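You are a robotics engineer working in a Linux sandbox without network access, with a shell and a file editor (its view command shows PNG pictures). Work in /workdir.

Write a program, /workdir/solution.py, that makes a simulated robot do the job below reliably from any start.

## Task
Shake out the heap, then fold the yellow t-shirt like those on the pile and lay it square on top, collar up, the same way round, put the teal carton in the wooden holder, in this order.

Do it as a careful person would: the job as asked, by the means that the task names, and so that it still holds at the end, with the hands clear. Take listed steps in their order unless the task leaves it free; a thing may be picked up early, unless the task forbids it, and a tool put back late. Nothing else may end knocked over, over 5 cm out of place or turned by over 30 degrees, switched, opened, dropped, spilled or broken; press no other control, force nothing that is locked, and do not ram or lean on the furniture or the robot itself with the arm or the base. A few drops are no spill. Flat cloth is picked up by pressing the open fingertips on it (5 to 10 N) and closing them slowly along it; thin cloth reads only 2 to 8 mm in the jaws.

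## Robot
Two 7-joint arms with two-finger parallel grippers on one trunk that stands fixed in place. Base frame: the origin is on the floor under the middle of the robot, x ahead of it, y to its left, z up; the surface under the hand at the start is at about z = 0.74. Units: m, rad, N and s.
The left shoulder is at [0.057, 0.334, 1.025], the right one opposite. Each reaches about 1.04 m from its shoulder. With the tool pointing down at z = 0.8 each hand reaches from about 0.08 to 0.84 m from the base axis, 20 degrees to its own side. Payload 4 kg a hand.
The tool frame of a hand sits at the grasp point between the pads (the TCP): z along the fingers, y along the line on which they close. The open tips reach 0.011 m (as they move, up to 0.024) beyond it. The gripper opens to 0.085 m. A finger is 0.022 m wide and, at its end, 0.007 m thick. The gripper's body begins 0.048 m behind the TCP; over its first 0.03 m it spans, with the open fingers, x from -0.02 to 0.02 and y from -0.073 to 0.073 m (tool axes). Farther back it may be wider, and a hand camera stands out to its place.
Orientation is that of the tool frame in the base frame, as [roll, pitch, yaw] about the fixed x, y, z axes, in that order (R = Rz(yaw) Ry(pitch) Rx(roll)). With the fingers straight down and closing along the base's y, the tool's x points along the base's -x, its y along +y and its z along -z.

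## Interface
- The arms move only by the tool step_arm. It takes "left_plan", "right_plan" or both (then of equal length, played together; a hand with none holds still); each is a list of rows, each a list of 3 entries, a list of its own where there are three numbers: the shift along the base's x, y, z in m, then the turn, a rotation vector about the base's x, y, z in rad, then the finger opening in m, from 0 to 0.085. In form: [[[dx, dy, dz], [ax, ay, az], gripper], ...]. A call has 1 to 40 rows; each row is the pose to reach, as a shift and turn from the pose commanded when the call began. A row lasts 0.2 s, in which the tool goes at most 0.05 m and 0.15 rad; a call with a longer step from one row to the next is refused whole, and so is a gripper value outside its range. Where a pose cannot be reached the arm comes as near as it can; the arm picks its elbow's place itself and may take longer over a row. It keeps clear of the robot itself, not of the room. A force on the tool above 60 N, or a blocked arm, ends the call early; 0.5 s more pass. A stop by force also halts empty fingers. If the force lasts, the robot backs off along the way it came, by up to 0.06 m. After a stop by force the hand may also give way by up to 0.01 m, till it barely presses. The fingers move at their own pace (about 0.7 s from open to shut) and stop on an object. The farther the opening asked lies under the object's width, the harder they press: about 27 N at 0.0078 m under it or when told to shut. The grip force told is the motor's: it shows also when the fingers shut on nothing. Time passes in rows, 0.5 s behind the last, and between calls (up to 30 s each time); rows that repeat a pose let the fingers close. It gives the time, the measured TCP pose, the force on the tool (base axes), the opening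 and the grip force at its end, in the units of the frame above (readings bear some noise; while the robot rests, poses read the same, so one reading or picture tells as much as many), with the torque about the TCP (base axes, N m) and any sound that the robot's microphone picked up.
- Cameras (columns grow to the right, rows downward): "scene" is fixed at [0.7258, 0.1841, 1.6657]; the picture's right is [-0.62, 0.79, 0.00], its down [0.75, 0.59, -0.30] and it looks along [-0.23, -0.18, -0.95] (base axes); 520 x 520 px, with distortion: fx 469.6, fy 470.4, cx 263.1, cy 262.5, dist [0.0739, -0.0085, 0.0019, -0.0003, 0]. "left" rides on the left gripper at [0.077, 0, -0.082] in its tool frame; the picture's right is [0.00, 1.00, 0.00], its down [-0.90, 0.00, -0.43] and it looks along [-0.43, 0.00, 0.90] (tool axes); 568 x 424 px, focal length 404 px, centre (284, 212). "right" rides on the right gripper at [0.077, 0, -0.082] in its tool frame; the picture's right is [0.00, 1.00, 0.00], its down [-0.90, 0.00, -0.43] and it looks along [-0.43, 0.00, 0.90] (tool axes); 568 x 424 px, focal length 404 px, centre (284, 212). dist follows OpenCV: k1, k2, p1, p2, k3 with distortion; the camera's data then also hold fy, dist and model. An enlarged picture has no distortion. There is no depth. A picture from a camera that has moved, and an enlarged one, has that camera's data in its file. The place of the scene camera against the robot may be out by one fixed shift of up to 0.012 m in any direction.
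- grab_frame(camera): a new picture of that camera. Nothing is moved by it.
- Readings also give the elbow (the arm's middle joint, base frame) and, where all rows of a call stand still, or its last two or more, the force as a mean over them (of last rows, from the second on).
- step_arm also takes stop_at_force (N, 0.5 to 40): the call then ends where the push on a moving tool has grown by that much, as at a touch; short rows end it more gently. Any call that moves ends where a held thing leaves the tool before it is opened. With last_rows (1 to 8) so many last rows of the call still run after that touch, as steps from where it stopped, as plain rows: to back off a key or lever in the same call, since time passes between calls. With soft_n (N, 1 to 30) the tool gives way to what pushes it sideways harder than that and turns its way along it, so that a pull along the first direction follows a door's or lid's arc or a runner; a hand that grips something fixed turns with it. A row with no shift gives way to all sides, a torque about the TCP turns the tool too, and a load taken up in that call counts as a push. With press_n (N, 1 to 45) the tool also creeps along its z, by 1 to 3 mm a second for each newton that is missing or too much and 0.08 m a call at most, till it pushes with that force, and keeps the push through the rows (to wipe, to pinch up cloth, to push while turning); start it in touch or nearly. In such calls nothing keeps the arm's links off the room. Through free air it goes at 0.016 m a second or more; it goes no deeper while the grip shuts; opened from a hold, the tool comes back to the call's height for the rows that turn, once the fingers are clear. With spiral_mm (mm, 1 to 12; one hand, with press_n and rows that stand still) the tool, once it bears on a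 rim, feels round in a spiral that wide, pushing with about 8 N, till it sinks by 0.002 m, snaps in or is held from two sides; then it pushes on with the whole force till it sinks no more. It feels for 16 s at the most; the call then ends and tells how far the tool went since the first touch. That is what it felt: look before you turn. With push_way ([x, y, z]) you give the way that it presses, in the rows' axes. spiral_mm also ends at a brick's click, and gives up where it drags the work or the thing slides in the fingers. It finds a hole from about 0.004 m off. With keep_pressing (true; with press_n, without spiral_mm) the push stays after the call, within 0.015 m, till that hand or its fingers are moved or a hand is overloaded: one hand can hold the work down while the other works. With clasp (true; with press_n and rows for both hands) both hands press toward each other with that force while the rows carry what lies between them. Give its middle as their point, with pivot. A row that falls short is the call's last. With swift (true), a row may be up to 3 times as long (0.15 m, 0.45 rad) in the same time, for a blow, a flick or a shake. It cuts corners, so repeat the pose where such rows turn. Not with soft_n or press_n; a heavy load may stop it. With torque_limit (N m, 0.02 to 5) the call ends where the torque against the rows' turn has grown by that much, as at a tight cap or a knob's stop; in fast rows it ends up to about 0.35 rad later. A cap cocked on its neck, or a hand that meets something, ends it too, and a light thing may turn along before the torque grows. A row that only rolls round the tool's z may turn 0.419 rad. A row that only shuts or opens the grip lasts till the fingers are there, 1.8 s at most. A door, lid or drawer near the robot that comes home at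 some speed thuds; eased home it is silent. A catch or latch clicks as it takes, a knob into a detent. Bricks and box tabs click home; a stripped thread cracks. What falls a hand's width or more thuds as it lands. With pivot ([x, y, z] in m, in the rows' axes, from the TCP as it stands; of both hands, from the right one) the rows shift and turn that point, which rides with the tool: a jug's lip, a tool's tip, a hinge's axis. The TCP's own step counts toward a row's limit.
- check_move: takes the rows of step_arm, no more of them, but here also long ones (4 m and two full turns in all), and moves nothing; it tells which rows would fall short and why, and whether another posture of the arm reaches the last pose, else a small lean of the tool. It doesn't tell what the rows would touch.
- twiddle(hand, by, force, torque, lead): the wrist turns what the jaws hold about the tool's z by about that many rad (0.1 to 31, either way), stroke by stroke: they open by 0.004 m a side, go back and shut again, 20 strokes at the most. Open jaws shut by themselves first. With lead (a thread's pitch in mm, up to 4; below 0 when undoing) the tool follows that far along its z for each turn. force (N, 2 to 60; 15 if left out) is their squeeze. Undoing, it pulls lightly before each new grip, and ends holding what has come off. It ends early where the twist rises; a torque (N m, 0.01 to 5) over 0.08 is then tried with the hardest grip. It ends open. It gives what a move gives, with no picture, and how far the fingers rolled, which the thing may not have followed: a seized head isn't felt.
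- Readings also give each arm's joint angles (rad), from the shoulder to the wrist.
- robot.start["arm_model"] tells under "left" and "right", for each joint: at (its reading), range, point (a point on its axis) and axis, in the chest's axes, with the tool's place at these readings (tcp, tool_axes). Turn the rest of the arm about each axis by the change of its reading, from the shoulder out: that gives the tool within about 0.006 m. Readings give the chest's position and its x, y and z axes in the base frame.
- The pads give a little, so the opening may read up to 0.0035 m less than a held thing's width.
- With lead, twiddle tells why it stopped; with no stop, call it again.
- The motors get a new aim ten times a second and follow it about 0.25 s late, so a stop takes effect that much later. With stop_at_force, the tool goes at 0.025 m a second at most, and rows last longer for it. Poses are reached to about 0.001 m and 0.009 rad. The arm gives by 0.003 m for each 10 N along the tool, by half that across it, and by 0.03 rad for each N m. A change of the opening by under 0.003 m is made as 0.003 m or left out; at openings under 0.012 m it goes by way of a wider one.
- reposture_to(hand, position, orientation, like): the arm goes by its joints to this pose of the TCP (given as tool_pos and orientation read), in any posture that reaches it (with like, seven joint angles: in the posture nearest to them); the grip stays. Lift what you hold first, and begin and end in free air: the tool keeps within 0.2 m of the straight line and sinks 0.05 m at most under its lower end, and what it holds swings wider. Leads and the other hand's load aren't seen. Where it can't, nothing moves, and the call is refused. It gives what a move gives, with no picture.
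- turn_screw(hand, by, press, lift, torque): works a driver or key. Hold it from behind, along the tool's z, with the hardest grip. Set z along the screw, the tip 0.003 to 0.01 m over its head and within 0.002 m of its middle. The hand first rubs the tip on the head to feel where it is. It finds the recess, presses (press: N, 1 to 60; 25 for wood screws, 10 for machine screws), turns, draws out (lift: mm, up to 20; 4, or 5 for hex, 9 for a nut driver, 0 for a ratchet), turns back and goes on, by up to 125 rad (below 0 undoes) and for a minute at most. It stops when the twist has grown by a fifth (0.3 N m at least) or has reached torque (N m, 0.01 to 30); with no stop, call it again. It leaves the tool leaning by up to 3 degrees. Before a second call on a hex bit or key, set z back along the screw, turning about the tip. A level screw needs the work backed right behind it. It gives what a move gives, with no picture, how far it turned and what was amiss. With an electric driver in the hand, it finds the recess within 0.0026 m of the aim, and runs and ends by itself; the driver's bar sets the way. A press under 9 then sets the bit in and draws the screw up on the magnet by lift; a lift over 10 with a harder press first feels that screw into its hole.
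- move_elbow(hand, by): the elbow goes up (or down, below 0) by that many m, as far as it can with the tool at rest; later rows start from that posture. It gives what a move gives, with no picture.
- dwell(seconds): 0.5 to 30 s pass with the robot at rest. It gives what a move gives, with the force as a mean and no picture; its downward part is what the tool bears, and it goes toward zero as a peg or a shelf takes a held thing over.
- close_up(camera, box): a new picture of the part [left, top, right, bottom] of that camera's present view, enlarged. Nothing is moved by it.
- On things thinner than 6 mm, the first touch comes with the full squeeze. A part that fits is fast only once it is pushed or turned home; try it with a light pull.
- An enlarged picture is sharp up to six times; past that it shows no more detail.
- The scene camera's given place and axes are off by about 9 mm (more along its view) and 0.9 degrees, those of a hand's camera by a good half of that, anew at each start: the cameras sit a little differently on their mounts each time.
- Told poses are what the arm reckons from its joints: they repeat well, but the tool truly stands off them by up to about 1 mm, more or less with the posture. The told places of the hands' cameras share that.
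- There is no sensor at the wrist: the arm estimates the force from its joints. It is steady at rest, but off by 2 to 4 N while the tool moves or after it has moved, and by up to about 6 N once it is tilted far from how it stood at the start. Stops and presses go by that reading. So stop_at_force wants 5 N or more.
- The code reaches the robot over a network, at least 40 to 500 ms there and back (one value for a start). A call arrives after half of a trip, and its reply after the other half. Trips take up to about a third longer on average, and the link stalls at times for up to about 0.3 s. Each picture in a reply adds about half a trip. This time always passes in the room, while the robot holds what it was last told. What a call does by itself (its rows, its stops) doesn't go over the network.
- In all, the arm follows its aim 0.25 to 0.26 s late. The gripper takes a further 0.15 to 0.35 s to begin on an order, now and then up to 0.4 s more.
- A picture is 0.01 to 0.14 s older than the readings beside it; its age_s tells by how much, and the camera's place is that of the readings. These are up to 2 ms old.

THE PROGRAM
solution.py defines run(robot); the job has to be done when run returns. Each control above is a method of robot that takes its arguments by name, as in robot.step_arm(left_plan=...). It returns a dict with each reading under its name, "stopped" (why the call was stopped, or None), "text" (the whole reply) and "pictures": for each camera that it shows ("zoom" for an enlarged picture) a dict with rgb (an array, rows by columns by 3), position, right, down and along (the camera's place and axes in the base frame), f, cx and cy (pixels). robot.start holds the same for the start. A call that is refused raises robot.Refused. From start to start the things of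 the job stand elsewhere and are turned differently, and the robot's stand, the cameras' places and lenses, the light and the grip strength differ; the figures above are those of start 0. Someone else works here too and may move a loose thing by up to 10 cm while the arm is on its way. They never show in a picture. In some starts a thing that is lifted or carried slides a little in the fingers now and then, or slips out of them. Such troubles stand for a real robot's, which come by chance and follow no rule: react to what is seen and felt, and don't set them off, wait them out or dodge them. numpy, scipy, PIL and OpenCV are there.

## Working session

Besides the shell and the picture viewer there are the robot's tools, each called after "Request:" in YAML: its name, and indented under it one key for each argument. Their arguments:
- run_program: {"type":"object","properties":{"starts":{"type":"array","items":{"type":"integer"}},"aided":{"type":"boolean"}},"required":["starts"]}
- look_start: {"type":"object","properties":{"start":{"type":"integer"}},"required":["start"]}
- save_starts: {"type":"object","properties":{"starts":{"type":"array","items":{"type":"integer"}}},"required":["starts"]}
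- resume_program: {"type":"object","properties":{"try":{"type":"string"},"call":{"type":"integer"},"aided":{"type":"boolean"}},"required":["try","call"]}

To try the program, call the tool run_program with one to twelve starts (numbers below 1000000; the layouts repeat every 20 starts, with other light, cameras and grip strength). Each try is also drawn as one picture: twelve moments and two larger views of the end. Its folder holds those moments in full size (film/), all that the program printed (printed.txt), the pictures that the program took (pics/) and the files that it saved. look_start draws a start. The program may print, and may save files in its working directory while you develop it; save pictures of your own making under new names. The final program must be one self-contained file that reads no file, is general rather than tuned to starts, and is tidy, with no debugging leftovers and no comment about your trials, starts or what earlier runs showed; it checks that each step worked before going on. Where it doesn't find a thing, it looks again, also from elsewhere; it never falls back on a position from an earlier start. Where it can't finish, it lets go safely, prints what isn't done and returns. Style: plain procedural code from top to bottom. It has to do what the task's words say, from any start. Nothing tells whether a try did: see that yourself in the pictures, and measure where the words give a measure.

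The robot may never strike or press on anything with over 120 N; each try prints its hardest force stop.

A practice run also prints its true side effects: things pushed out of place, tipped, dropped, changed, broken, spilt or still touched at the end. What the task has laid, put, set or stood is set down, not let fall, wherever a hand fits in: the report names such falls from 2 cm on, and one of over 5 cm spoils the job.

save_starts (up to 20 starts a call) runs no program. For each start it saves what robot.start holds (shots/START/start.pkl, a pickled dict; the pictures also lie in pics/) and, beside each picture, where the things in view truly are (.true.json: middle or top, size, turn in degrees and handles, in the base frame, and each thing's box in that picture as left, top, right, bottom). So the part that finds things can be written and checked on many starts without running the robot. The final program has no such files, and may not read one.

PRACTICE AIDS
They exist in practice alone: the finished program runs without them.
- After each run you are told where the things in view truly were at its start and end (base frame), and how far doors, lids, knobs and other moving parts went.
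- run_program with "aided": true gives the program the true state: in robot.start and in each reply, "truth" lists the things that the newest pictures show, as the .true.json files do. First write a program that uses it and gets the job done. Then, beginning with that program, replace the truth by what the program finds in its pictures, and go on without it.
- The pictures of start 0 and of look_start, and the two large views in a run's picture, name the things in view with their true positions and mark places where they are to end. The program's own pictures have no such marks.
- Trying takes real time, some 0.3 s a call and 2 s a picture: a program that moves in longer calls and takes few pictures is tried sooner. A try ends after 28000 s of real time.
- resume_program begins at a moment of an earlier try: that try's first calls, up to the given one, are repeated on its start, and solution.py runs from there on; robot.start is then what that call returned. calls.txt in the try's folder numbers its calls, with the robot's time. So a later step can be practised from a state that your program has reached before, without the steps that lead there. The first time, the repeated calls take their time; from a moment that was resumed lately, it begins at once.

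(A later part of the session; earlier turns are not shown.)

```bash
cd /workdir; for f in dev/e_*.py dev/f_*.py dev/h_*.py; do echo "#### $f"; cat $f; done
```

```text
#### dev/e_fold.py


# ---------------------------------------------------------------- folding

def arc(start, end, rise):
    """The way of an edge that is folded over from one spot to another."""
    return [at(start + (0.25 - 0.25 * np.cos(np.pi * share) + 0.5 * share) * (end - start),
               rise * np.linalg.norm(end - start) * np.sin(np.pi * share) + 0.018 * share)
            for share in np.linspace(0, 1, 7)[1:]]


def fold_side(mask, frame, side, width, slack):
    """Fold one side onto the back, held by the corner of the hem and by the cuff, which is left this much slack."""
    near, far = HANDS[::side]
    poses, _ = take(mask, {near: (zone(frame, (-0.128, -0.118)), heading(frame[2] + side * np.pi / 2), 0),
                           far: (zone(frame, (-1, -0.3)), heading(frame[2] + side * 2.0), 0)}, 0.011)
    log('POSES', {h: (round(p[2], 2), round(np.arccos(-p[1][2, 2]), 2), jaws(h)) for h, p in poses.items()})  #DBG
    paths = {}
    for hand, taken_up, rise in ((near, slack, 0.39), (far, 0.002, 0.6)):
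        along, across = into_frame(frame, held(hand)[:2])
        end = from_frame(frame, [along, side * (width + taken_up) - across])
        paths[hand] = [holding(point, poses[hand][1]) for point in arc(held(hand)[:2], end, rise)]
    carry(paths, pace=0.03)
    let_go({hand: 0.025 * heading(frame[2] - side * np.pi / 2) for hand in HANDS})


def fold_collar_over(mask, frame, length):
    """Draw the shirt nearer by its shoulders and lay the upper half over the lower, so that it comes to this length."""
    upper, lower = (GRID[mask & zone(frame, along)].mean(axis=0) for along in ((-0.12, -0.03), (-0.42, -0.3)))
    frame = np.append(upper, bearing(lower - upper))
    hem = into_frame(frame, farthest(mask & zone(frame, across=(-0.03, 0.03)), heading(frame[2])))[0]
    poses, _ = take(mask, {hand: (zone(frame, across=SIDE[hand] * np.array([0.066, 0.074])), -heading(frame[2]),
                                  frame[2] + SIDE[hand] * np.pi / 2) for hand in HANDS}, 0.012)
    start = np.mean([into_frame(frame, held(hand)[:2])[0] for hand in HANDS])
    end = hem + 2 * length - 0.529
    log('COLLAR', frame, start, hem, end, [jaws(h) for h in HANDS])  #DBG
    path = ((start - 0.01, 0.04, 0), (start - 0.08, 0.1, 0), (start, 0.125, 0.1), (start + 0.12, 0.125, 0.25),
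            (end - 0.08, 0.1, 0.4), (end - 0.02, 0.06, 0.5), (end, 0.035, 0.5))
    carry({hand: [holding(at(from_frame(frame, [along, SIDE[hand] * 0.07]), height), turn([0, -pitch, 0]) @ poses[hand][1])
                  for along, height, pitch in path] for hand in HANDS}, pace=0.035)
    let_go({hand: 0.02 * heading(frame[2]) for hand in HANDS})


def fold_shirt(mask, frame):
    _, length, width, _ = bot["pile"]
    for side, slack in ((-1, 0.012), (1, 0.026)):
        fold_side(mask, frame, side, width, slack)
        mask = see_shirt()
        show('side', marks=[from_frame(frame, [[0, s * width / 2], [-0.44, s * width / 2]]) for s in (1, -1)])  #DBG
        log('STICKS', side, (side * into_frame(frame, GRID[mask])[:, 1]).max() - width / 2)  #DBG
        if (side * into_frame(frame, GRID[mask])[:, 1]).max() > width / 2 + 0.03:
            raise Mishap("a side did not stay folded")
    fold_collar_over(mask, frame, length)


def collar_offset(mask, frame):
    """How far to the left of the middle the collar's notch lies in the far edge of the folded shirt."""
    distance, edge = edge_distance(mask), along_edges(PATTERN, 0.004)
    notch = edge[(edge[:, 0] > -0.02) & (abs(edge[:, 1]) < 0.06)]
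    far = into_frame(frame, GRID[mask])[:, 0].max()
    fits = [np.append(from_frame(frame, [far - back, across]), frame[2] + angle) for back in np.arange(-0.004, 0.016, 0.002)
            for across in np.arange(-0.04, 0.041, 0.002) for angle in np.arange(-0.2, 0.21, 0.05)]
    best = min(fits, key=lambda fit: np.minimum(abs(sample(distance, from_frame(fit, notch))), 0.006).mean())
    return into_frame(frame, best[:2])[1]


def see_folded():
    """Mask, frame and length of the folded shirt, which has to be square and of the pile's size, collar up."""
    _, pile_length, pile_width, _ = bot["pile"]
    view, mask = look_at_table(0.015)
    if mask is None or area(printed(view, mask)) < LEAST_PRINT:
        raise Mishap("the front is not on top")
    frame, length, width = box_frame(mask, 0.0)
    dump('folded', bot['shot'], view, [from_frame(frame, rectangle(length, width)[[0, 1, 2, 3, 0]])])  #DBG
    log('FOLDED', frame, length, width, area(mask) / length / width, collar_offset(mask, frame), truly(frame))  #DBG
    if (not 0 < length - pile_length < 0.033 or not -0.014 < width - pile_width < 0.022
            or area(mask) < 0.87 * length * width or abs(collar_offset(mask, frame)) > 0.019):
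        raise Mishap("the fold is not neat")
    return mask, frame, length


def truly(frame):  #DBG
    t = bot['truth'].get('yellow t-shirt')  #DBG
    return t and ({k: np.round(into_frame(frame, np.array(t[k])[..., :2]), 3).tolist() for k in ('corners', 'own_corners', 'neck')}, t['top_z'])  #DBG


# ---------------------------------------------------------------- the pile

SCOOP = 0.05


def height_of(shots, mask):
    """The height at which two pictures agree best over a part of the top view."""
    reds = [cv2.GaussianBlur(shot["rgb"][..., 0].astype(np.float32), (0, 0), 1) for shot in shots]

    def agreement(height):
        points = np.column_stack([GRID[mask], np.full(mask.sum(), TABLE + height)])
        return np.corrcoef([ndimage.map_coordinates(red, project(shot, points)[::-1], order=1)
                            for red, shot in zip(reds, shots)])[0, 1]

    return max(np.arange(0.01, 0.15, 0.001), key=agreement)


def pile_mask(view):
    """The stack of yellow shirts that lies on the blue board, or None."""
    blue = board_blue(view)
    for mask in blobs(yellow(view), 0.02):
        distance = edge_distance(mask)
        if blue[(distance > 0.002) & (distance < 0.02)].mean() > 0.2:
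            return mask
    return None


def survey_pile():
    """Note the pile's frame (toward the collar), length, width and height, and where its board lies."""
    for spot in LOOKOUTS:
        shots = [look_from(spot, 0.5)]
        mask = pile_mask(top_view(shots[0], 0.04))
        if mask is None:
            continue
        shots.append(look_from(GRID[mask].mean(axis=0) - [0.03, 0], 0.5))
        height = height_of(shots, cv2.erode(mask.astype(np.uint8), disc(0.03)) > 0)
        view = top_view(shots[1], height - 0.008)
        mask = pile_mask(view)
        if mask is not None and printed(view, mask).any():
            found = box_frame(mask, bearing(GRID[mask].mean(axis=0) - GRID[printed(view, mask)].mean(axis=0)))
            bot["pile"] = *found, height
            bot["board"] = zone(found[0], (-0.15, 0.15), (-found[2] / 2 - 0.11, 1))
            dump('pile', shots[1], view, [from_frame(found[0], rectangle(*found[1:])[[0, 1, 2, 3, 0]])], pile=1, other=shots[0])  #DBG
            log('PILE', found, height, bot['truth'].get('folded yellow t-shirt'))  #DBG
            return
    raise Failed("the pile is nowhere to be seen")


def scoop(mask, frame, along):
    """Slide a finger of each hand under a side of the folded shirt and clamp all its layers."""
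    poses, slides = {}, {}
    for hand in HANDS:
        toward = frame[2] - SIDE[hand] * 0.95
        axes = aim(toward + SIDE[hand] * np.pi / 2, 0.8, toward)
        lower_tip = axes @ [0, -np.sign(axes[2, 1]) * (SCOOP / 2 + 0.007), 0.019]
        edge = farthest(mask & zone(frame, (along - 0.01, along + 0.01)), heading(frame[2] + SIDE[hand] * np.pi / 2))
        poses[hand] = at(edge - 0.018 * heading(toward), 0.004) - lower_tip, axes
        slides[hand] = 0.026 * np.append(heading(toward), 0)
    move({hand: [(point + offset, axes, SCOOP) for offset in ([0, 0.05 * SIDE[hand], 0.14], 0.06 * UP)]
          for hand, (point, axes) in poses.items()}, pace=0.09)
    move({hand: (point, axes, None) for hand, (point, axes) in poses.items()}, pace=0.02)
    move({hand: (None, None, None) for hand in HANDS}, rest=2, press_n=4, push_way=[0, 0, -1])
    move({hand: (bot["goal"][hand][0] + slides[hand], None, None) for hand in HANDS}, pace=0.006)
    carry({hand: (None, None, 0.0) for hand in HANDS})


def carry_to_pile(mask, frame, length):
    """Lift the folded shirt by its sides below the shoulders and lay it on the pile, fold first."""
    pile, _, _, top = bot["pile"]
    scoop(mask, frame, length / 2 - 0.095)
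    holds = {hand: into_frame(frame, held(hand)[:2]) for hand in HANDS}
    attitudes = {hand: turn(-frame[2] * UP) @ bot["goal"][hand][1] for hand in HANDS}
    log('HOLDS', holds, length, [jaws(h) for h in HANDS])  #DBG

    def stations(frame, path):
        return {hand: [holding(at(from_frame(frame, holds[hand] - [back, 0]), height),
                               turn(frame[2] * UP) @ turn([0, -pitch, 0]) @ attitudes[hand])
                       for back, height, pitch in path] for hand in HANDS}

    carry(stations(frame, [(0.02, 0.07, 0.3), (0.07, 0.15, 0.6), (0.12, top + 0.205, 0.6)]), pace=0.025)
    carry(stations(pile, [(0.17, top + 0.205, 0.6)]), pace=0.03, rest=2)
    carry(stations(pile, [(0.17, top + 0.155, 0.6), (0.125, top + 0.125, 0.6), (0.055, top + 0.085, 0.6),
                          (0.012, top + 0.055, 0.55), (0, top + 0.02, 0.15)]), pace=0.015)
    shift(HANDS, 0.014 * UP, 0.062, rest=2)
    move({hand: [(point - 0.04 * axes[:, 2] + height * UP, None, None) for height in (0, 0.04)]
          for hand, (point, axes, _) in bot["goal"].items()}, pace=0.015)


def look_at_pile():
    """Two pictures of the pile, the second from straight above."""
    return [look_from(bot["pile"][0][:2] - offset, 0.5) for offset in ([0.03, 0.12], [0.03, 0])]


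def lies_on_pile():
    """Whether the shirt lies flat and square on the pile, with its print in the middle."""
    pile, length, width, top = bot["pile"]
    shots = look_at_pile()
    height = height_of(shots, filled(from_frame(pile, rectangle(length - 0.08, width - 0.06))))
    view = top_view(shots[1], top + 0.015)
    mask = next((mask for mask in blobs(yellow(view), 0.02) if sample(mask, pile[None, :2])[0] > 0.5), None)
    dump('done', shots[1], view, [from_frame(pile, rectangle(length, width)[[0, 1, 2, 3, 0]])], pile=1, other=shots[0], frame=bot['pile'])  #DBG
    if mask is None or area(printed(view, mask)) < LEAST_PRINT:
        return False
    beyond = (abs(into_frame(pile, GRID[mask])) - [length / 2, width / 2]).max()
    along, across = into_frame(pile, GRID[printed(view, mask)].mean(axis=0))
    log('DONE beyond %.3f print %.3f %.3f height %.3f' % (beyond, along, across, height - top), truly(pile))  #DBG
    return 0.012 < height - top < 0.06 and beyond < 0.021 and abs(across) < 0.022 and -0.065 < along < -0.005


def take_off_pile():
    """Pinch the shirt where it lies highest on the pile and lay it out on the table again."""
    pile, length, width, top = bot["pile"]
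    shots = look_at_pile()
    spots = [from_frame(pile, [along * length, across * width]) for along in (-0.3, 0, 0.3) for across in (-0.25, 0.25)]
    heights = [height_of(shots, np.linalg.norm(GRID - spot, axis=2) < 0.03) for spot in spots]
    log('OFFPILE', np.round(heights, 3), top)  #DBG
    if max(heights) < top + 0.01:
        raise Mishap("the shirt is nowhere to be seen")
    if pinch(plan_pinch({"left": (at(spots[np.argmax(heights)], top + 0.015), heading(np.pi / 2), facing(0))})[1]):
        trail_out("left")
#### dev/f_carton.py


# ---------------------------------------------------------------- the carton

BOARD, HOLDER_FLOOR, HOLDER_RIM, HOLDER_WALL, CARTON_HEIGHT = 0.009, 0.013, 0.027, 0.006, 0.028
GRIP_DEPTH = 0.014
LOOKOUTS = ((0.61, 0.3), (0.6, 0.44), (0.6, 0.12), (0.74, 0.3))


def teal(view):
    hue, saturation, value = hsv(view)
    coloured = (hue > 165) & (hue < 199) & (saturation > 0.16)
    strong = cv2.morphologyEx((coloured & (saturation > 0.35)).astype(np.uint8), cv2.MORPH_OPEN, disc(0.002))
    glare = (value > 1.12) & (cv2.dilate(strong, disc(0.04)) > 0)
    return cv2.morphologyEx((coloured | glare).astype(np.uint8), cv2.MORPH_OPEN, disc(0.004)) > 0


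def wooden(view):
    hue, saturation, _ = hsv(view)
    return (hue > 12) & (hue < 39) & (saturation > 0.22) & (saturation < 0.66)


def board_blue(view):
    hue, saturation, _ = hsv(view)
    return (hue > 200) & (hue < 230) & (saturation > 0.13)


def find_box(shot, colour, low, high, shortest, longest):
    """(frame, length, width) of an upright box of this colour between two heights, or None."""
    masks = [ndimage.binary_fill_holes(cv2.morphologyEx(colour(top_view(shot, height)).astype(np.uint8),
                                                        cv2.MORPH_CLOSE, disc(0.004))) for height in (low, high)]
    for mask in blobs(cv2.morphologyEx((masks[0] & masks[1]).astype(np.uint8), cv2.MORPH_OPEN, disc(0.006)), 0.001):
        frame, length, width = box_frame(mask, 0.0)
        if width > length:
            frame, length, width = box_frame(mask, np.pi / 2)
        if shortest < length < longest and 1.3 < length / width < 2.8 and area(mask) > 0.88 * length * width:
            return frame, length, width
    return None


def find_holder(shot):
    return find_box(shot, wooden, BOARD, HOLDER_RIM, 0.09, 0.14)


def find_carton(shot):
    """(frame, length, width, height of its foot) of the carton, or None."""
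    found = find_box(shot, teal, BOARD + 0.01, CARTON_HEIGHT, 0.05, 0.085)
    if found is None:
        return None
    around = from_frame(found[0], along_edges(rectangle(found[1] + 0.03, found[2] + 0.03)))
    on_board, in_holder = (sample(colour(top_view(shot, BOARD)), around).mean() for colour in (board_blue, wooden))
    foot = HOLDER_FLOOR if in_holder > 0.4 else BOARD if on_board > 0.3 else 0.0
    found = find_box(shot, teal, foot, foot + CARTON_HEIGHT, 0.05, 0.085)
    return found and (*found, foot)


def still_there(shot, carton):
    """Whether all the teal near a carton lies within its outline, however much of it glare hides."""
    frame, length, width, foot = carton
    places = into_frame(frame, GRID[teal(top_view(shot, foot + CARTON_HEIGHT / 2))])
    beyond = (abs(places) - [length / 2, width / 2]).max(axis=1)
    return np.sum(beyond < 0.012) > max(100, 10 * np.sum((beyond > 0.012) & (beyond < 0.04)))


def search(find, name):
    """Look for a thing from one place after the other."""
    for spot in LOOKOUTS:
        shot = look_from(spot, 0.48)
        found = find(shot)
        dump('look', shot, top_view(shot, 0.03), [from_frame(found[0], rectangle(*found[1:3])[[0, 1, 2, 3, 0]])] if found else [], pile=1)  #DBG
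        if found:
            return found
    raise Failed(f"the {name} is nowhere to be seen")


def over_box(frame, height, crosswise, opening=None):
    """The station with the fingertips at this height over a box, the jaws closing on its ends or its sides."""
    axes = aim(wrap(frame[2] + (0 if crosswise else np.pi / 2) + 0.8, np.pi) - 0.8)
    return at(frame, height + (0.018 if crosswise else 0.013)), axes, opening


def take_carton(carton, crosswise):
    """Grip the carton after a last look from just above it; gives its width in the jaws, or None."""
    for _ in range(4):
        move({"left": over_box(carton[0], 0.125, crosswise, OPEN)}, pace=0.09, rest=1)
        shot = picture()
        before, carton = carton, find_carton(shot) or (carton if still_there(shot, carton) else None)
        dump('look', shot, top_view(shot, 0.037), [from_frame(carton[0], rectangle(*carton[1:3])[[0, 1, 2, 3, 0]])] if carton else [], pile=1)  #DBG
        log('CARTON', before, carton, bot['truth'].get('teal carton'))  #DBG
        if carton is None:
            return None
        if np.linalg.norm(carton[0][:2] - before[0][:2]) < 0.02:
            break
    frame, length, width, foot = carton
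    span, top = width if crosswise else length, foot + CARTON_HEIGHT
    move({"left": over_box(frame, top + 0.012, crosswise, min(span + 0.02, OPEN))})
    if not move({"left": over_box(frame, top - GRIP_DEPTH, crosswise)}, pace=0.005, stop_at_force=8):
        move({"left": (None, None, span - 0.01)})
        if abs(jaws("left") - span) < 0.007:
            return jaws("left")
    move({"left": (None, None, OPEN)})
    shift(["left"], 0.1 * UP)
    return None


def set_carton_down(holder, crosswise, span):
    """Carry the gripped carton to the holder and let it go once it stands."""
    tips = CARTON_HEIGHT - GRIP_DEPTH
    shift(["left"], 0.035 * UP, pace=0.02)
    move({"left": over_box(holder, HOLDER_RIM + tips + 0.017, crosswise)}, pace=0.03)
    if jaws("left") > span - 0.003:
        move({"left": over_box(holder, HOLDER_FLOOR + tips - 0.004, crosswise)}, pace=0.003, stop_at_force=5)
    move({"left": (None, None, min(span + 0.012, OPEN))})
    shift(["left"], 0.1 * UP)


def stow_carton():
    for attempt in range(7):
        holder, length, width = search(find_holder, "holder")
        carton = find_carton(picture()) or search(find_carton, "carton")
        log('HOLDER', holder, length, width, bot['truth'].get('wooden holder'), carton)  #DBG
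        corners_in_holder = into_frame(holder, from_frame(carton[0], rectangle(*carton[1:3])))
        if np.all(abs(corners_in_holder) < np.array([length, width]) / 2 - HOLDER_WALL + 0.002):
            return
        ends = from_frame(carton[0], [[way * (carton[1] / 2 + 0.012), 0] for way in (-1, 1)])
        hemmed_in = np.all(abs(into_frame(holder, ends)) < np.array([length, width]) / 2 + 0.01, axis=1).any()
        crosswise = hemmed_in != (attempt in (3, 4))
        span = take_carton(carton, crosswise)
        if span:
            set_carton_down(holder, crosswise, span)
    raise Failed("the carton will not go into the holder")
#### dev/h_run.py


# ---------------------------------------------------------------- the job

def fold_onto_pile():
    """Shake the shirt out, fold it and lay it on the pile; start over where a step goes wrong."""
    troubled = False
    for _ in range(10):
        try:
            if troubled:
                recover()
            troubled = False
            fold_shirt(*smooth_shirt(*shake_out()))
            survey_pile()
            carry_to_pile(*see_folded())
            if lies_on_pile():
                return
            log('NOT NEAT')  #DBG
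            take_off_pile()
        except Mishap as mishap:
            log('MISHAP', mishap, bot['reading']['time'])  #DBG
            troubled = True
    raise Failed("the t-shirt would not be folded neatly")


def run(robot):
    begin(robot)
    to_do = ["the t-shirt is not folded on the pile", "the carton is not in the holder"]
    try:
        for hand in HANDS:
            settle_posture(hand)
        calibrate(LOOKOUTS[0])
        survey_pile()
        try: fold_onto_pile()  #DBG
        except Failed: print('shirt failed'); recover()  #DBG
        to_do.pop(0)
        stow_carton()
        to_do.pop(0)
    except (Failed, Mishap, robot.Refused) as trouble:
        print(f"Not done, as {trouble}: {'; '.join(to_do)}.")
    move({hand: rest_pose(hand) for hand in HANDS})
```

Request:
resume_program:
  try: "031_start14"
  call: 87
  aided: true

```text
start 14: the program crashed; ended at 815 s after 228 calls; force stops 0; side effects: none; picture: runs/040_start14/film.png
truly, at the start (base frame, m): yellow t-shirt middle [0.656, 0.073, 0.772], its own corners (two of the hem, then the upper outer ends) [[0.66, -0.006, 0.741], [0.651, 0.066, 0.741], [0.754, 0.123, 0.741], [0.579, 0.019, 0.741]], the middle of its top edge [0.678, 0.157, 0.745], 20% lying open; teal carton middle [0.572, 0.281, 0.763], turned -98.0 degrees; wooden holder top [0.714, 0.25, 0.753], turned -102.0 degrees; pile board middle [0.672, 0.384, 0.753], turned -102.0 degrees; folded yellow t-shirt middle [0.675, 0.424, 0.78], turned -101.0 degrees; folded yellow t-shirt middle [0.685, 0.422, 0.759], turned -104.0 degrees
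truly, at the end (base frame, m): yellow t-shirt middle [0.707, -0.112, 0.754], its own corners (two of the hem, then the upper outer ends) [[0.661, -0.028, 0.744], [0.491, 0.065, 0.745], [0.74, -0.172, 0.752], [0.889, -0.221, 0.753]], the middle of its top edge [0.797, -0.192, 0.742], 45% lying open; teal carton middle [0.572, 0.281, 0.763], turned -98.0 degrees; wooden holder top [0.714, 0.25, 0.753], turned -102.0 degrees; folded yellow t-shirt middle [0.675, 0.424, 0.78], turned -101.0 degrees; pile board middle [0.672, 0.384, 0.753], turned -102.0 degrees; folded yellow t-shirt middle [0.685, 0.422, 0.759], turned -104.0 degrees
Traceback (most recent call last):
  File "solution.py", line 1313, in run
    fold_onto_pile()
    ~~~~~~~~~~~~~~^^
  File "solution.py", line 1278, in fold_onto_pile
    fold_shirt(*smooth_shirt(*shake_out()))
                              ~~~~~~~~~^^
  File "solution.py", line 827, in shake_out
    if bot["reading"]["time"] > 800: raise Failed("time")  #DBG
                                     ^^^^^^^^^^^^^^^^^^^^
<run_path>.Failed: time
```

```bash
cd /workdir; cat dev/seq.sh dev/r.sh; grep -v '^  ' runs/040_start14/log.txt | cut -c1-260; ls runs/040_start14
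```

```text
#!/bin/bash
cd /workdir; for d in $(ls -d runs/$1_start* | sort -t t -k3 -n); do echo -n "== ${d##*start}: "; grep -e DUMP -e MISHAP -e MISSED -e 'NOT NEAT' $d/log.txt | sed 's/DUMP [0-9]*_//; s/ {.*//; s/lay_//; s/MISHAP \(.*\) [0-9.]*$/[\1]/' | tr '\n' ' ' | tr -s ' '; echo; done
#!/bin/bash
# usage: r.sh width [pattern]  : montage + short log of the last run
cd /workdir; date; d=$(ls -d runs/* | tail -1); n=$(basename $d | cut -c1-3); python3 dev/grid.py $n "${2:-^[0-9]}" ${1:-400}
grep -v -e '^  rows' -e 'e0.00[0-9] r0.0[0-3].*\] $' -e '^DUMP.*mid' $d/log.txt | sed "s/np.float64//g; s/array//g; s/\([0-9]\.[0-9][0-9][0-9][0-9]\)[0-9]*/\1/g; s/{'own_corners.*'lies_open'/open/" | cut -c1-260; tail -3 $d/calls.txt | head -1; tail -3 $d/printed.txt
CHOOSE overlap 0.88 misfit 0.0000 front 0 [ 0.48 -0.11  3.23] [ 0.48 -0.11  3.23]
DUMP 01_lay_hem {'own_corners': [[0.885, 0.07, 0.742], [0.908, -0.219, 0.75], [0.623, -0.173, 0.766], [0.561, 0.131, 0.742]], 'neck': [0.495, -0.1, 0.742], 'lies_open': 0.87, 'top_z': 0.772}
WIDTH 0.2752693979766791 {'left': np.float64(-1.5707963267948966), 'right': np.float64(1.5707963267948966)}
READY angle 0.02 body 0.999 misfit 0.0012 along -0.004 across 0.002 turn 0.02 beyond 0.008
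DUMP 02_flat {'own_corners': [[0.919, 0.07, 0.742], [0.911, -0.221, 0.753], [0.582, -0.304, 0.748], [0.609, 0.074, 0.741]], 'neck': [0.5, -0.084, 0.742], 'lies_open': 0.91, 'top_z': 0.769}
SLEEVES [np.float64(0.45), np.float64(0.84)]
DUMP 03_flip {'own_corners': [[0.9, 0.073, 0.742], [0.899, -0.219, 0.752], [0.572, -0.3, 0.745], [0.57, 0.128, 0.741]], 'neck': [0.489, -0.094, 0.742], 'lies_open': 0.91, 'top_z': 0.773}
DUMP 04_pull {'own_corners': [[0.9, 0.072, 0.742], [0.899, -0.217, 0.752], [0.587, -0.318, 0.75], [0.57, 0.149, 0.747]], 'neck': [0.493, -0.091, 0.743], 'lies_open': 0.94, 'top_z': 0.76}
DUMP 05_hem {'own_corners': [[0.93, 0.049, 0.742], [0.917, -0.229, 0.754], [0.612, -0.311, 0.749], [0.602, 0.141, 0.746]], 'neck': [0.518, -0.093, 0.743], 'lies_open': 0.93, 'top_z': 0.76}
READY angle 0.00 body 0.999 misfit 0.0026 along -0.003 across 0.006 turn 0.01 beyond 0.010
SLEEVES [np.float64(1.0), np.float64(0.98)]
POSES {'right': (np.float64(0.24), np.float64(0.7), 0.002), 'left': (np.float64(-0.46), np.float64(0.7), 0.0016)}
posture right 331.7 [-0.026, 0.276, 0.028, 1.599, -0.014, 1.121, 0.056]
DUMP 06_side {'own_corners': [[0.938, -0.033, 0.754], [0.929, -0.216, 0.753], [0.618, -0.308, 0.749], [0.613, -0.12, 0.766]], 'neck': [0.522, -0.088, 0.743], 'lies_open': 0.7, 'top_z': 0.766}
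STICKS -1 0.007192752914188583
POSES {'left': (np.float64(-0.38), np.float64(0.8), 0.0024), 'right': (np.float64(0.43), np.float64(0.7), 0.0024)}
DUMP 07_side {'own_corners': [[0.944, -0.045, 0.755], [0.929, -0.115, 0.754], [0.631, -0.059, 0.768], [0.627, -0.09, 0.759]], 'neck': [0.53, -0.089, 0.743], 'lies_open': 0.5, 'top_z': 0.775}
STICKS 1 -0.0026726558298389297
COLLAR [ 0.58590686 -0.08696192  0.01615609] -0.04052025813890549 0.3699088688681083 0.2829088688681083 [0.0016, 0.0052]
MISHAP the cloth slipped 367.1
CHOOSE overlap 0.26 misfit 0.0114 front 1 [ 0.79 -0.3   4.05] [ 0.78 -0.03  1.78]
DUMP 08_lay_corn {'own_corners': [[0.868, -0.059, 0.755], [0.881, -0.134, 0.746], [0.771, -0.085, 0.75], [0.786, -0.133, 0.748]], 'neck': [0.815, -0.167, 0.779], 'lies_open': 0.25, 'top_z': 0.806}
CHOOSE overlap 0.35 misfit 0.0126 front 0 [ 0.54 -0.2   5.26] [0.57 0.08 1.31]
DUMP 09_lay_corn {'own_corners': [[0.629, -0.047, 0.803], [0.541, 0.054, 0.767], [0.618, 0.033, 0.78], [0.587, -0.032, 0.775]], 'neck': [0.554, 0.07, 0.748], 'lies_open': 0.22, 'top_z': 0.812}
CHOOSE overlap 0.35 misfit 0.0066 front 0 [ 0.35 -0.18  3.73] [ 0.59 -0.11  4.06]
DUMP 10_lay_corn {'own_corners': [[0.638, -0.092, 0.742], [0.594, -0.033, 0.749], [0.665, -0.016, 0.754], [0.794, -0.076, 0.748]], 'neck': [0.601, -0.09, 0.742], 'lies_open': 0.32, 'top_z': 0.798}
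CHOOSE overlap 0.40 misfit 0.0060 front 0 [ 0.8  -0.25  5.15] [ 0.81 -0.04  0.98]
DUMP 11_lay_corn {'own_corners': [[0.791, -0.117, 0.761], [0.848, -0.226, 0.743], [0.728, -0.209, 0.741], [0.488, 0.056, 0.755]], 'neck': [0.671, -0.104, 0.742], 'lies_open': 0.4, 'top_z': 0.79}
WIDTH 0.2549006835035729 {'left': np.float64(-1.5707963267948966), 'right': np.float64(1.5707963267948966)}
posture left 488.9 [-0.045, 0.274, 0.007, 1.6, -0.009, 1.115, 0.059]
posture right 495.1 [-0.07, 0.279, -0.023, 1.595, -0.003, 1.121, 0.047]
CHOOSE overlap 0.50 misfit 0.0064 front 1 [ 0.36 -0.    2.61] [ 0.71 -0.01  0.92]
DUMP 12_lay_corn {'own_corners': [[0.709, -0.143, 0.748], [0.688, -0.164, 0.741], [0.788, -0.209, 0.755], [0.524, 0.079, 0.754]], 'neck': [0.734, -0.036, 0.781], 'lies_open': 0.45, 'top_z': 0.798}
WIDTH 0.289089344354573 {'left': np.float64(-1.5707963267948966), 'right': np.float64(1.5707963267948966)}
posture left 536.0 [-0.017, 0.274, 0.04, 1.599, -0.017, 1.121, 0.065]
posture right 541.1 [-0.063, 0.278, -0.019, 1.595, 0.0, 1.121, 0.047]
CHOOSE overlap 0.75 misfit 0.0054 front 0 [ 0.49 -0.19  3.66] [ 0.85 -0.17 -0.97]
DUMP 13_lay_corn {'own_corners': [[0.844, 0.054, 0.744], [0.884, -0.067, 0.75], [0.719, -0.288, 0.741], [0.549, 0.049, 0.766]], 'neck': [0.511, -0.196, 0.749], 'lies_open': 0.73, 'top_z': 0.776}
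WIDTH 0.35624165755587606 {'left': np.float64(1.5707963267948966), 'right': np.float64(1.5707963267948966)}
posture left 581.4 [-0.03, 0.276, 0.03, 1.597, -0.019, 1.121, 0.061]
posture right 588.0 [-0.07, 0.274, -0.021, 1.6, -0.003, 1.115, 0.052]
READY angle -0.22 body 0.845 misfit 0.0044 along -0.361 across 0.136 turn 2.23 beyond 0.042
CHOOSE overlap 0.83 misfit 0.0044 front 0 [ 0.78 -0.3   5.09] [ 0.82 -0.25 -1.13]
DUMP 14_lay_hem {'own_corners': [[0.534, 0.062, 0.756], [0.771, 0.102, 0.745], [0.918, -0.118, 0.741], [0.537, -0.256, 0.762]], 'neck': [0.756, -0.25, 0.748], 'lies_open': 0.81, 'top_z': 0.778}
WIDTH 0.2572665648200494 {'left': np.float64(-1.5707963267948966), 'right': np.float64(-1.5707963267948966)}
READY angle 0.03 body 0.980 misfit 0.0050 along -0.017 across -0.038 turn -0.19 beyond 0.011
CHOOSE overlap 0.85 misfit 0.0000 front 0 [ 0.49 -0.08  3.18] [ 0.49 -0.08  3.18]
DUMP 15_lay_hem {'own_corners': [[0.922, 0.073, 0.745], [0.928, -0.184, 0.743], [0.6, -0.19, 0.741], [0.626, 0.102, 0.741]], 'neck': [0.506, -0.071, 0.742], 'lies_open': 0.82, 'top_z': 0.777}
WIDTH 0.2685342430894064 {'left': np.float64(-1.5707963267948966), 'right': np.float64(1.5707963267948966)}
READY angle -0.09 body 0.972 misfit 0.0037 along -0.010 across -0.026 turn -0.15 beyond 0.006
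CHOOSE overlap 0.86 misfit 0.0000 front 0 [ 0.51 -0.04  3.05] [ 0.51 -0.04  3.05]
DUMP 16_lay_shou {'own_corners': [[0.93, 0.043, 0.745], [0.922, -0.208, 0.742], [0.603, -0.188, 0.741], [0.624, 0.129, 0.743]], 'neck': [0.52, -0.056, 0.744], 'lies_open': 0.85, 'top_z': 0.771}
WIDTH 0.33975979741816165 {'left': np.float64(-1.5707963267948966), 'right': np.float64(1.5707963267948966)}
posture left 693.9 [-0.019, 0.271, 0.044, 1.604, -0.023, 1.114, 0.073]
posture right 700.5 [-0.051, 0.272, -0.003, 1.602, -0.003, 1.114, 0.054]
READY angle 0.05 body 1.000 misfit 0.0020 along -0.006 across 0.001 turn -0.01 beyond 0.006
SLEEVES [np.float64(0.98), np.float64(0.98)]
DUMP 17_flat {'own_corners': [[0.881, 0.075, 0.748], [0.875, -0.208, 0.759], [0.559, -0.283, 0.741], [0.551, 0.152, 0.742]], 'neck': [0.471, -0.083, 0.743], 'lies_open': 0.93, 'top_z': 0.775}
SLEEVES [np.float64(0.98), np.float64(0.98)]
POSES {'right': (np.float64(0.3), np.float64(0.5), 0.0024), 'left': (np.float64(-0.45), np.float64(0.6), 0.0016)}
DUMP 18_side {'own_corners': [[0.89, -0.014, 0.749], [0.885, -0.192, 0.759], [0.57, -0.286, 0.741], [0.577, -0.108, 0.769]], 'neck': [0.471, -0.078, 0.743], 'lies_open': 0.73, 'top_z': 0.771}
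STICKS -1 0.01844413696554817
POSES {'left': (np.float64(-0.25), np.float64(0.8), 0.0028), 'right': (np.float64(0.48), np.float64(0.6), 0.0028)}
posture left 743.0 [-0.042, 0.271, 0.014, 1.602, -0.012, 1.115, 0.056]
DUMP 19_side {'own_corners': [[0.894, -0.021, 0.75], [0.889, -0.126, 0.754], [0.573, -0.063, 0.782], [0.584, -0.094, 0.758]], 'neck': [0.476, -0.086, 0.743], 'lies_open': 0.52, 'top_z': 0.782}
STICKS 1 0.007260862577125188
MISSED
COLLAR [ 0.53851663 -0.08377789  0.09135003] -0.03759644510514034 0.36259438385380854 0.2755943838538085 [0.0024, 0.004]
DUMP 20_pile {'own_corners': [[0.792, -0.049, 0.746], [0.789, -0.173, 0.757], [0.773, -0.029, 0.751], [0.774, -0.095, 0.749]], 'neck': [0.864, -0.052, 0.746], 'lies_open': 0.31, 'top_z': 0.777}
PILE (array([ 0.67553848,  0.42769244, -0.19739896]), np.float64(0.22121884308826884), np.float64(0.1835649105054541)) 0.04499999999999997 {'name': 'folded yellow t-shirt', 'centre': [0.675, 0.424, 0.78], 'size': [0.189, 0.229, 0.021], 'yaw': -101.0, 'tilt': 0
DUMP 21_folded {'own_corners': [[0.792, -0.049, 0.746], [0.789, -0.173, 0.757], [0.773, -0.029, 0.751], [0.774, -0.095, 0.749]], 'neck': [0.864, -0.052, 0.746], 'lies_open': 0.31, 'top_z': 0.777}
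FOLDED [ 0.75635451 -0.087695    0.1787931 ] 0.23911449664337386 0.2147382888693583 0.8455404988355332 0.03000000000000007 ({'corners': [[-0.12, 0.106], [-0.12, -0.08], [0.095, -0.053], [0.101, 0.102]], 'own_corners': [[0.042, 0.032], [0.017, -0.09], [0.027, 0
MISHAP the fold is not neat 785.4
CHOOSE overlap 0.31 misfit 0.0075 front 1 [0.7  0.25 1.6 ] [ 0.81 -0.17 -1.06]
DUMP 22_lay_corn {'own_corners': [[0.792, -0.049, 0.746], [0.789, -0.173, 0.757], [0.773, -0.029, 0.751], [0.774, -0.095, 0.749]], 'neck': [0.864, -0.052, 0.746], 'lies_open': 0.31, 'top_z': 0.777}
01_lay_hem.pkl
01_lay_hem.png
02_flat.pkl
02_flat.png
03_flip.pkl
03_flip.png
04_pull.pkl
04_pull.png
05_hem.pkl
05_hem.png
06_side.pkl
06_side.png
07_side.pkl
07_side.png
08_lay_corn.pkl
08_lay_corn.png
09_lay_corn.pkl
09_lay_corn.png
10_lay_corn.pkl
10_lay_corn.png
11_lay_corn.pkl
11_lay_corn.png
12_lay_corn.pkl
12_lay_corn.png
13_lay_corn.pkl
13_lay_corn.png
14_lay_hem.pkl
14_lay_hem.png
15_lay_hem.pkl
15_lay_hem.png
16_lay_shou.pkl
16_lay_shou.png
17_flat.pkl
17_flat.png
18_side.pkl
18_side.png
19_side.pkl
19_side.png
20_pile.pkl
20_pile.png
21_folded.pkl
21_folded.png
22_lay_corn.pkl
22_lay_corn.png
calls.txt
film
film.png
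log.txt
pics
printed.txt
solution.py
```

```bash
cd /workdir; python3 dev/grid.py 040 '^[0-9]' 300; grep -n -A14 '^COLLAR' runs/040_start14/log.txt | cut -c1-220; cat dev/grid.py
```

```text
172:COLLAR [ 0.58590686 -0.08696192  0.01615609] -0.04052025813890549 0.3699088688681083 0.2829088688681083 [0.0016, 0.0052]
173-  rows 20 gap 0.042
174-  l t=367.1 w22 [ 0.854 -0.011  0.79 ] e0.003 r0.01 0.0 [-1.0, 2.8, 2.1] [0.6, 1.3, 0.7, 0.5, -0.5, 0.8, -2.0] 
175-  r t=367.1 w22 [ 0.858 -0.154  0.792] e0.002 r0.00 0.0024 [-0.9, 1.7, -1.0] [0.4, 1.2, 0.6, 0.9, -0.8, 0.7, -1.4] 
176-MISHAP the cloth slipped 367.1
177-  rows 1 gap 0.068
178-  l t=368.4 w6 [ 0.854 -0.011  0.791] e0.003 r0.01 0.04 [-0.7, 2.8, 1.9] [0.6, 1.3, 0.7, 0.5, -0.5, 0.8, -2.0] 
179-  r t=368.4 w6 [ 0.858 -0.154  0.792] e0.002 r0.00 0.0404 [-0.7, 1.8, -0.6] [0.4, 1.2, 0.6, 0.9, -0.8, 0.7, -1.4] 
180-  rows 16 gap 0.068
181-  l t=372.4 w17 [0.516 0.35  1.029] e0.004 r0.00 0.0852 [-0.9, 2.3, -0.4] [0.1, 0.3, 0.1, 1.6, -0.1, 1.1, 0.1] 
182-  rows 16 gap 0.438
183-  r t=376.1 w7 [ 0.518 -0.35   1.03 ] e0.002 r0.01 0.0852 [0.7, 1.5, -1.1] [0.3, 0.3, 0.5, 1.6, -0.2, 1.1, 0.2] 
184-  rows 7 gap 0.187
185-  l t=378.5 w2 [ 0.553 -0.04   1.248] e0.004 r0.00 0.0852 [0.0, 3.2, 1.3] [0.8, 0.5, 0.0, 0.7, 0.4, 1.6, -0.8] 
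186-  r t=378.5 w2 [ 0.518 -0.35   1.03 ] e0.002 r0.00 0.0852 [0.1, 1.4, -1.0] [0.3, 0.3, 0.5, 1.6, -0.2, 1.1, 0.2] 
--
563:COLLAR [ 0.53851663 -0.08377789  0.09135003] -0.03759644510514034 0.36259438385380854 0.2755943838538085 [0.0024, 0.004]
564-  rows 20 gap 0.044
565-  l t=775.4 w44 [0.795 0.012 0.79 ] e0.003 r0.00 0.002 [-0.3, 2.0, 1.1] [0.7, 1.2, 0.6, 0.9, -0.5, 0.7, -2.0] 
566-  r t=775.4 w44 [ 0.81  -0.131  0.792] e0.001 r0.01 0.004 [-1.3, 2.6, -1.4] [0.4, 1.1, 0.2, 1.1, -0.3, 0.5, -1.4] 
567-  rows 1 gap 0.053
568-  l t=776.8 w13 [0.795 0.012 0.791] e0.002 r0.01 0.03 [-1.2, 2.9, 0.9] [0.7, 1.2, 0.6, 0.9, -0.5, 0.7, -2.0] 
569-  r t=776.8 w13 [ 0.809 -0.131  0.792] e0.001 r0.01 0.03 [-0.5, 1.9, -1.8] [0.4, 1.1, 0.2, 1.1, -0.3, 0.5, -1.4] 
570-  rows 3 gap 0.053
571-  l t=777.9 w9 [0.814 0.014 0.87 ] e0.004 r0.01 0.03 [-0.6, 3.3, -0.1] [0.7, 1.1, 0.6, 0.7, -0.4, 0.9, -2.0] 
572-  r t=777.9 w9 [ 0.829 -0.129  0.871] e0.002 r0.01 0.03 [0.5, 2.6, -1.6] [0.4, 1.0, 0.3, 0.9, -0.3, 0.7, -1.5] 
573-  rows 9 gap 0.053
574-  l t=781.0 w6 [0.571 0.301 1.131] e0.003 r0.00 0.0852 [0.2, 2.2, 0.7] [-0.1, 0.2, -0.2, 1.5, 0.1, 1.0, -0.1] 
575-  r t=781.0 w6 [ 0.519 -0.35   1.029] e0.002 r0.01 0.0848 [1.1, -0.2, -0.8] [-0.3, 0.3, -0.3, 1.6, 0.1, 1.1, -0.0] 
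576-  rows 4 gap 0.519
577-  l t=782.5 w2 [0.604 0.429 1.131] e0.003 r0.00 0.0852 [-0.5, 3.2, 1.1] [-0.3, 0.3, -0.1, 1.4, -0.1, 1.1, 0.2] 
import sys,glob,os,cv2,numpy as np,re
run=sys.argv[1]; pat=sys.argv[2]; w=int(sys.argv[3]) if len(sys.argv)>3 else 260
only=sys.argv[4].split(',') if len(sys.argv)>4 else None
rows=[]
for d in sorted(glob.glob(f'/workdir/runs/{run}_start*'),key=lambda s:int(s.split('start')[1])):
    if only and d.split('start')[1] not in only: continue
    fs=[f for f in sorted(glob.glob(d+'/*.png'),key=os.path.basename) if re.search(pat,os.path.basename(f))]
    ims=[]
    for f in fs:
        i=cv2.imread(f); h=int(w*310/340); k=min(w/i.shape[1],h/i.shape[0]); i=cv2.resize(i,None,fx=k,fy=k,interpolation=cv2.INTER_AREA if k<1 else cv2.INTER_CUBIC)
        c=np.zeros((h,w,3),np.uint8); c[:i.shape[0],:i.shape[1]]=i[:h,:w]
        cv2.putText(c,d.split('start')[1]+' '+os.path.basename(f)[:-4],(2,h-4),0,0.42,(0,0,255),1); ims.append(c)
    if ims: rows.append(ims)
n=max(map(len,rows)); per=max(1,2000//(n*w)) 
if n*w>2000:
    c=2000//w; rows=[r[i:i+c] for r in rows for i in range(0,len(r),c)]; n=c
R=[np.hstack(r+[np.zeros_like(r[0])]*(n-len(r))) for r in rows]
while len(R)%per: R.append(np.zeros_like(R[0]))
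cv2.imwrite('/workdir/view/m.jpg',np.vstack([np.hstack(R[i:i+per]) for i in range(0,len(R),per)]),[cv2.IMWRITE_JPEG_QUALITY,90])
```

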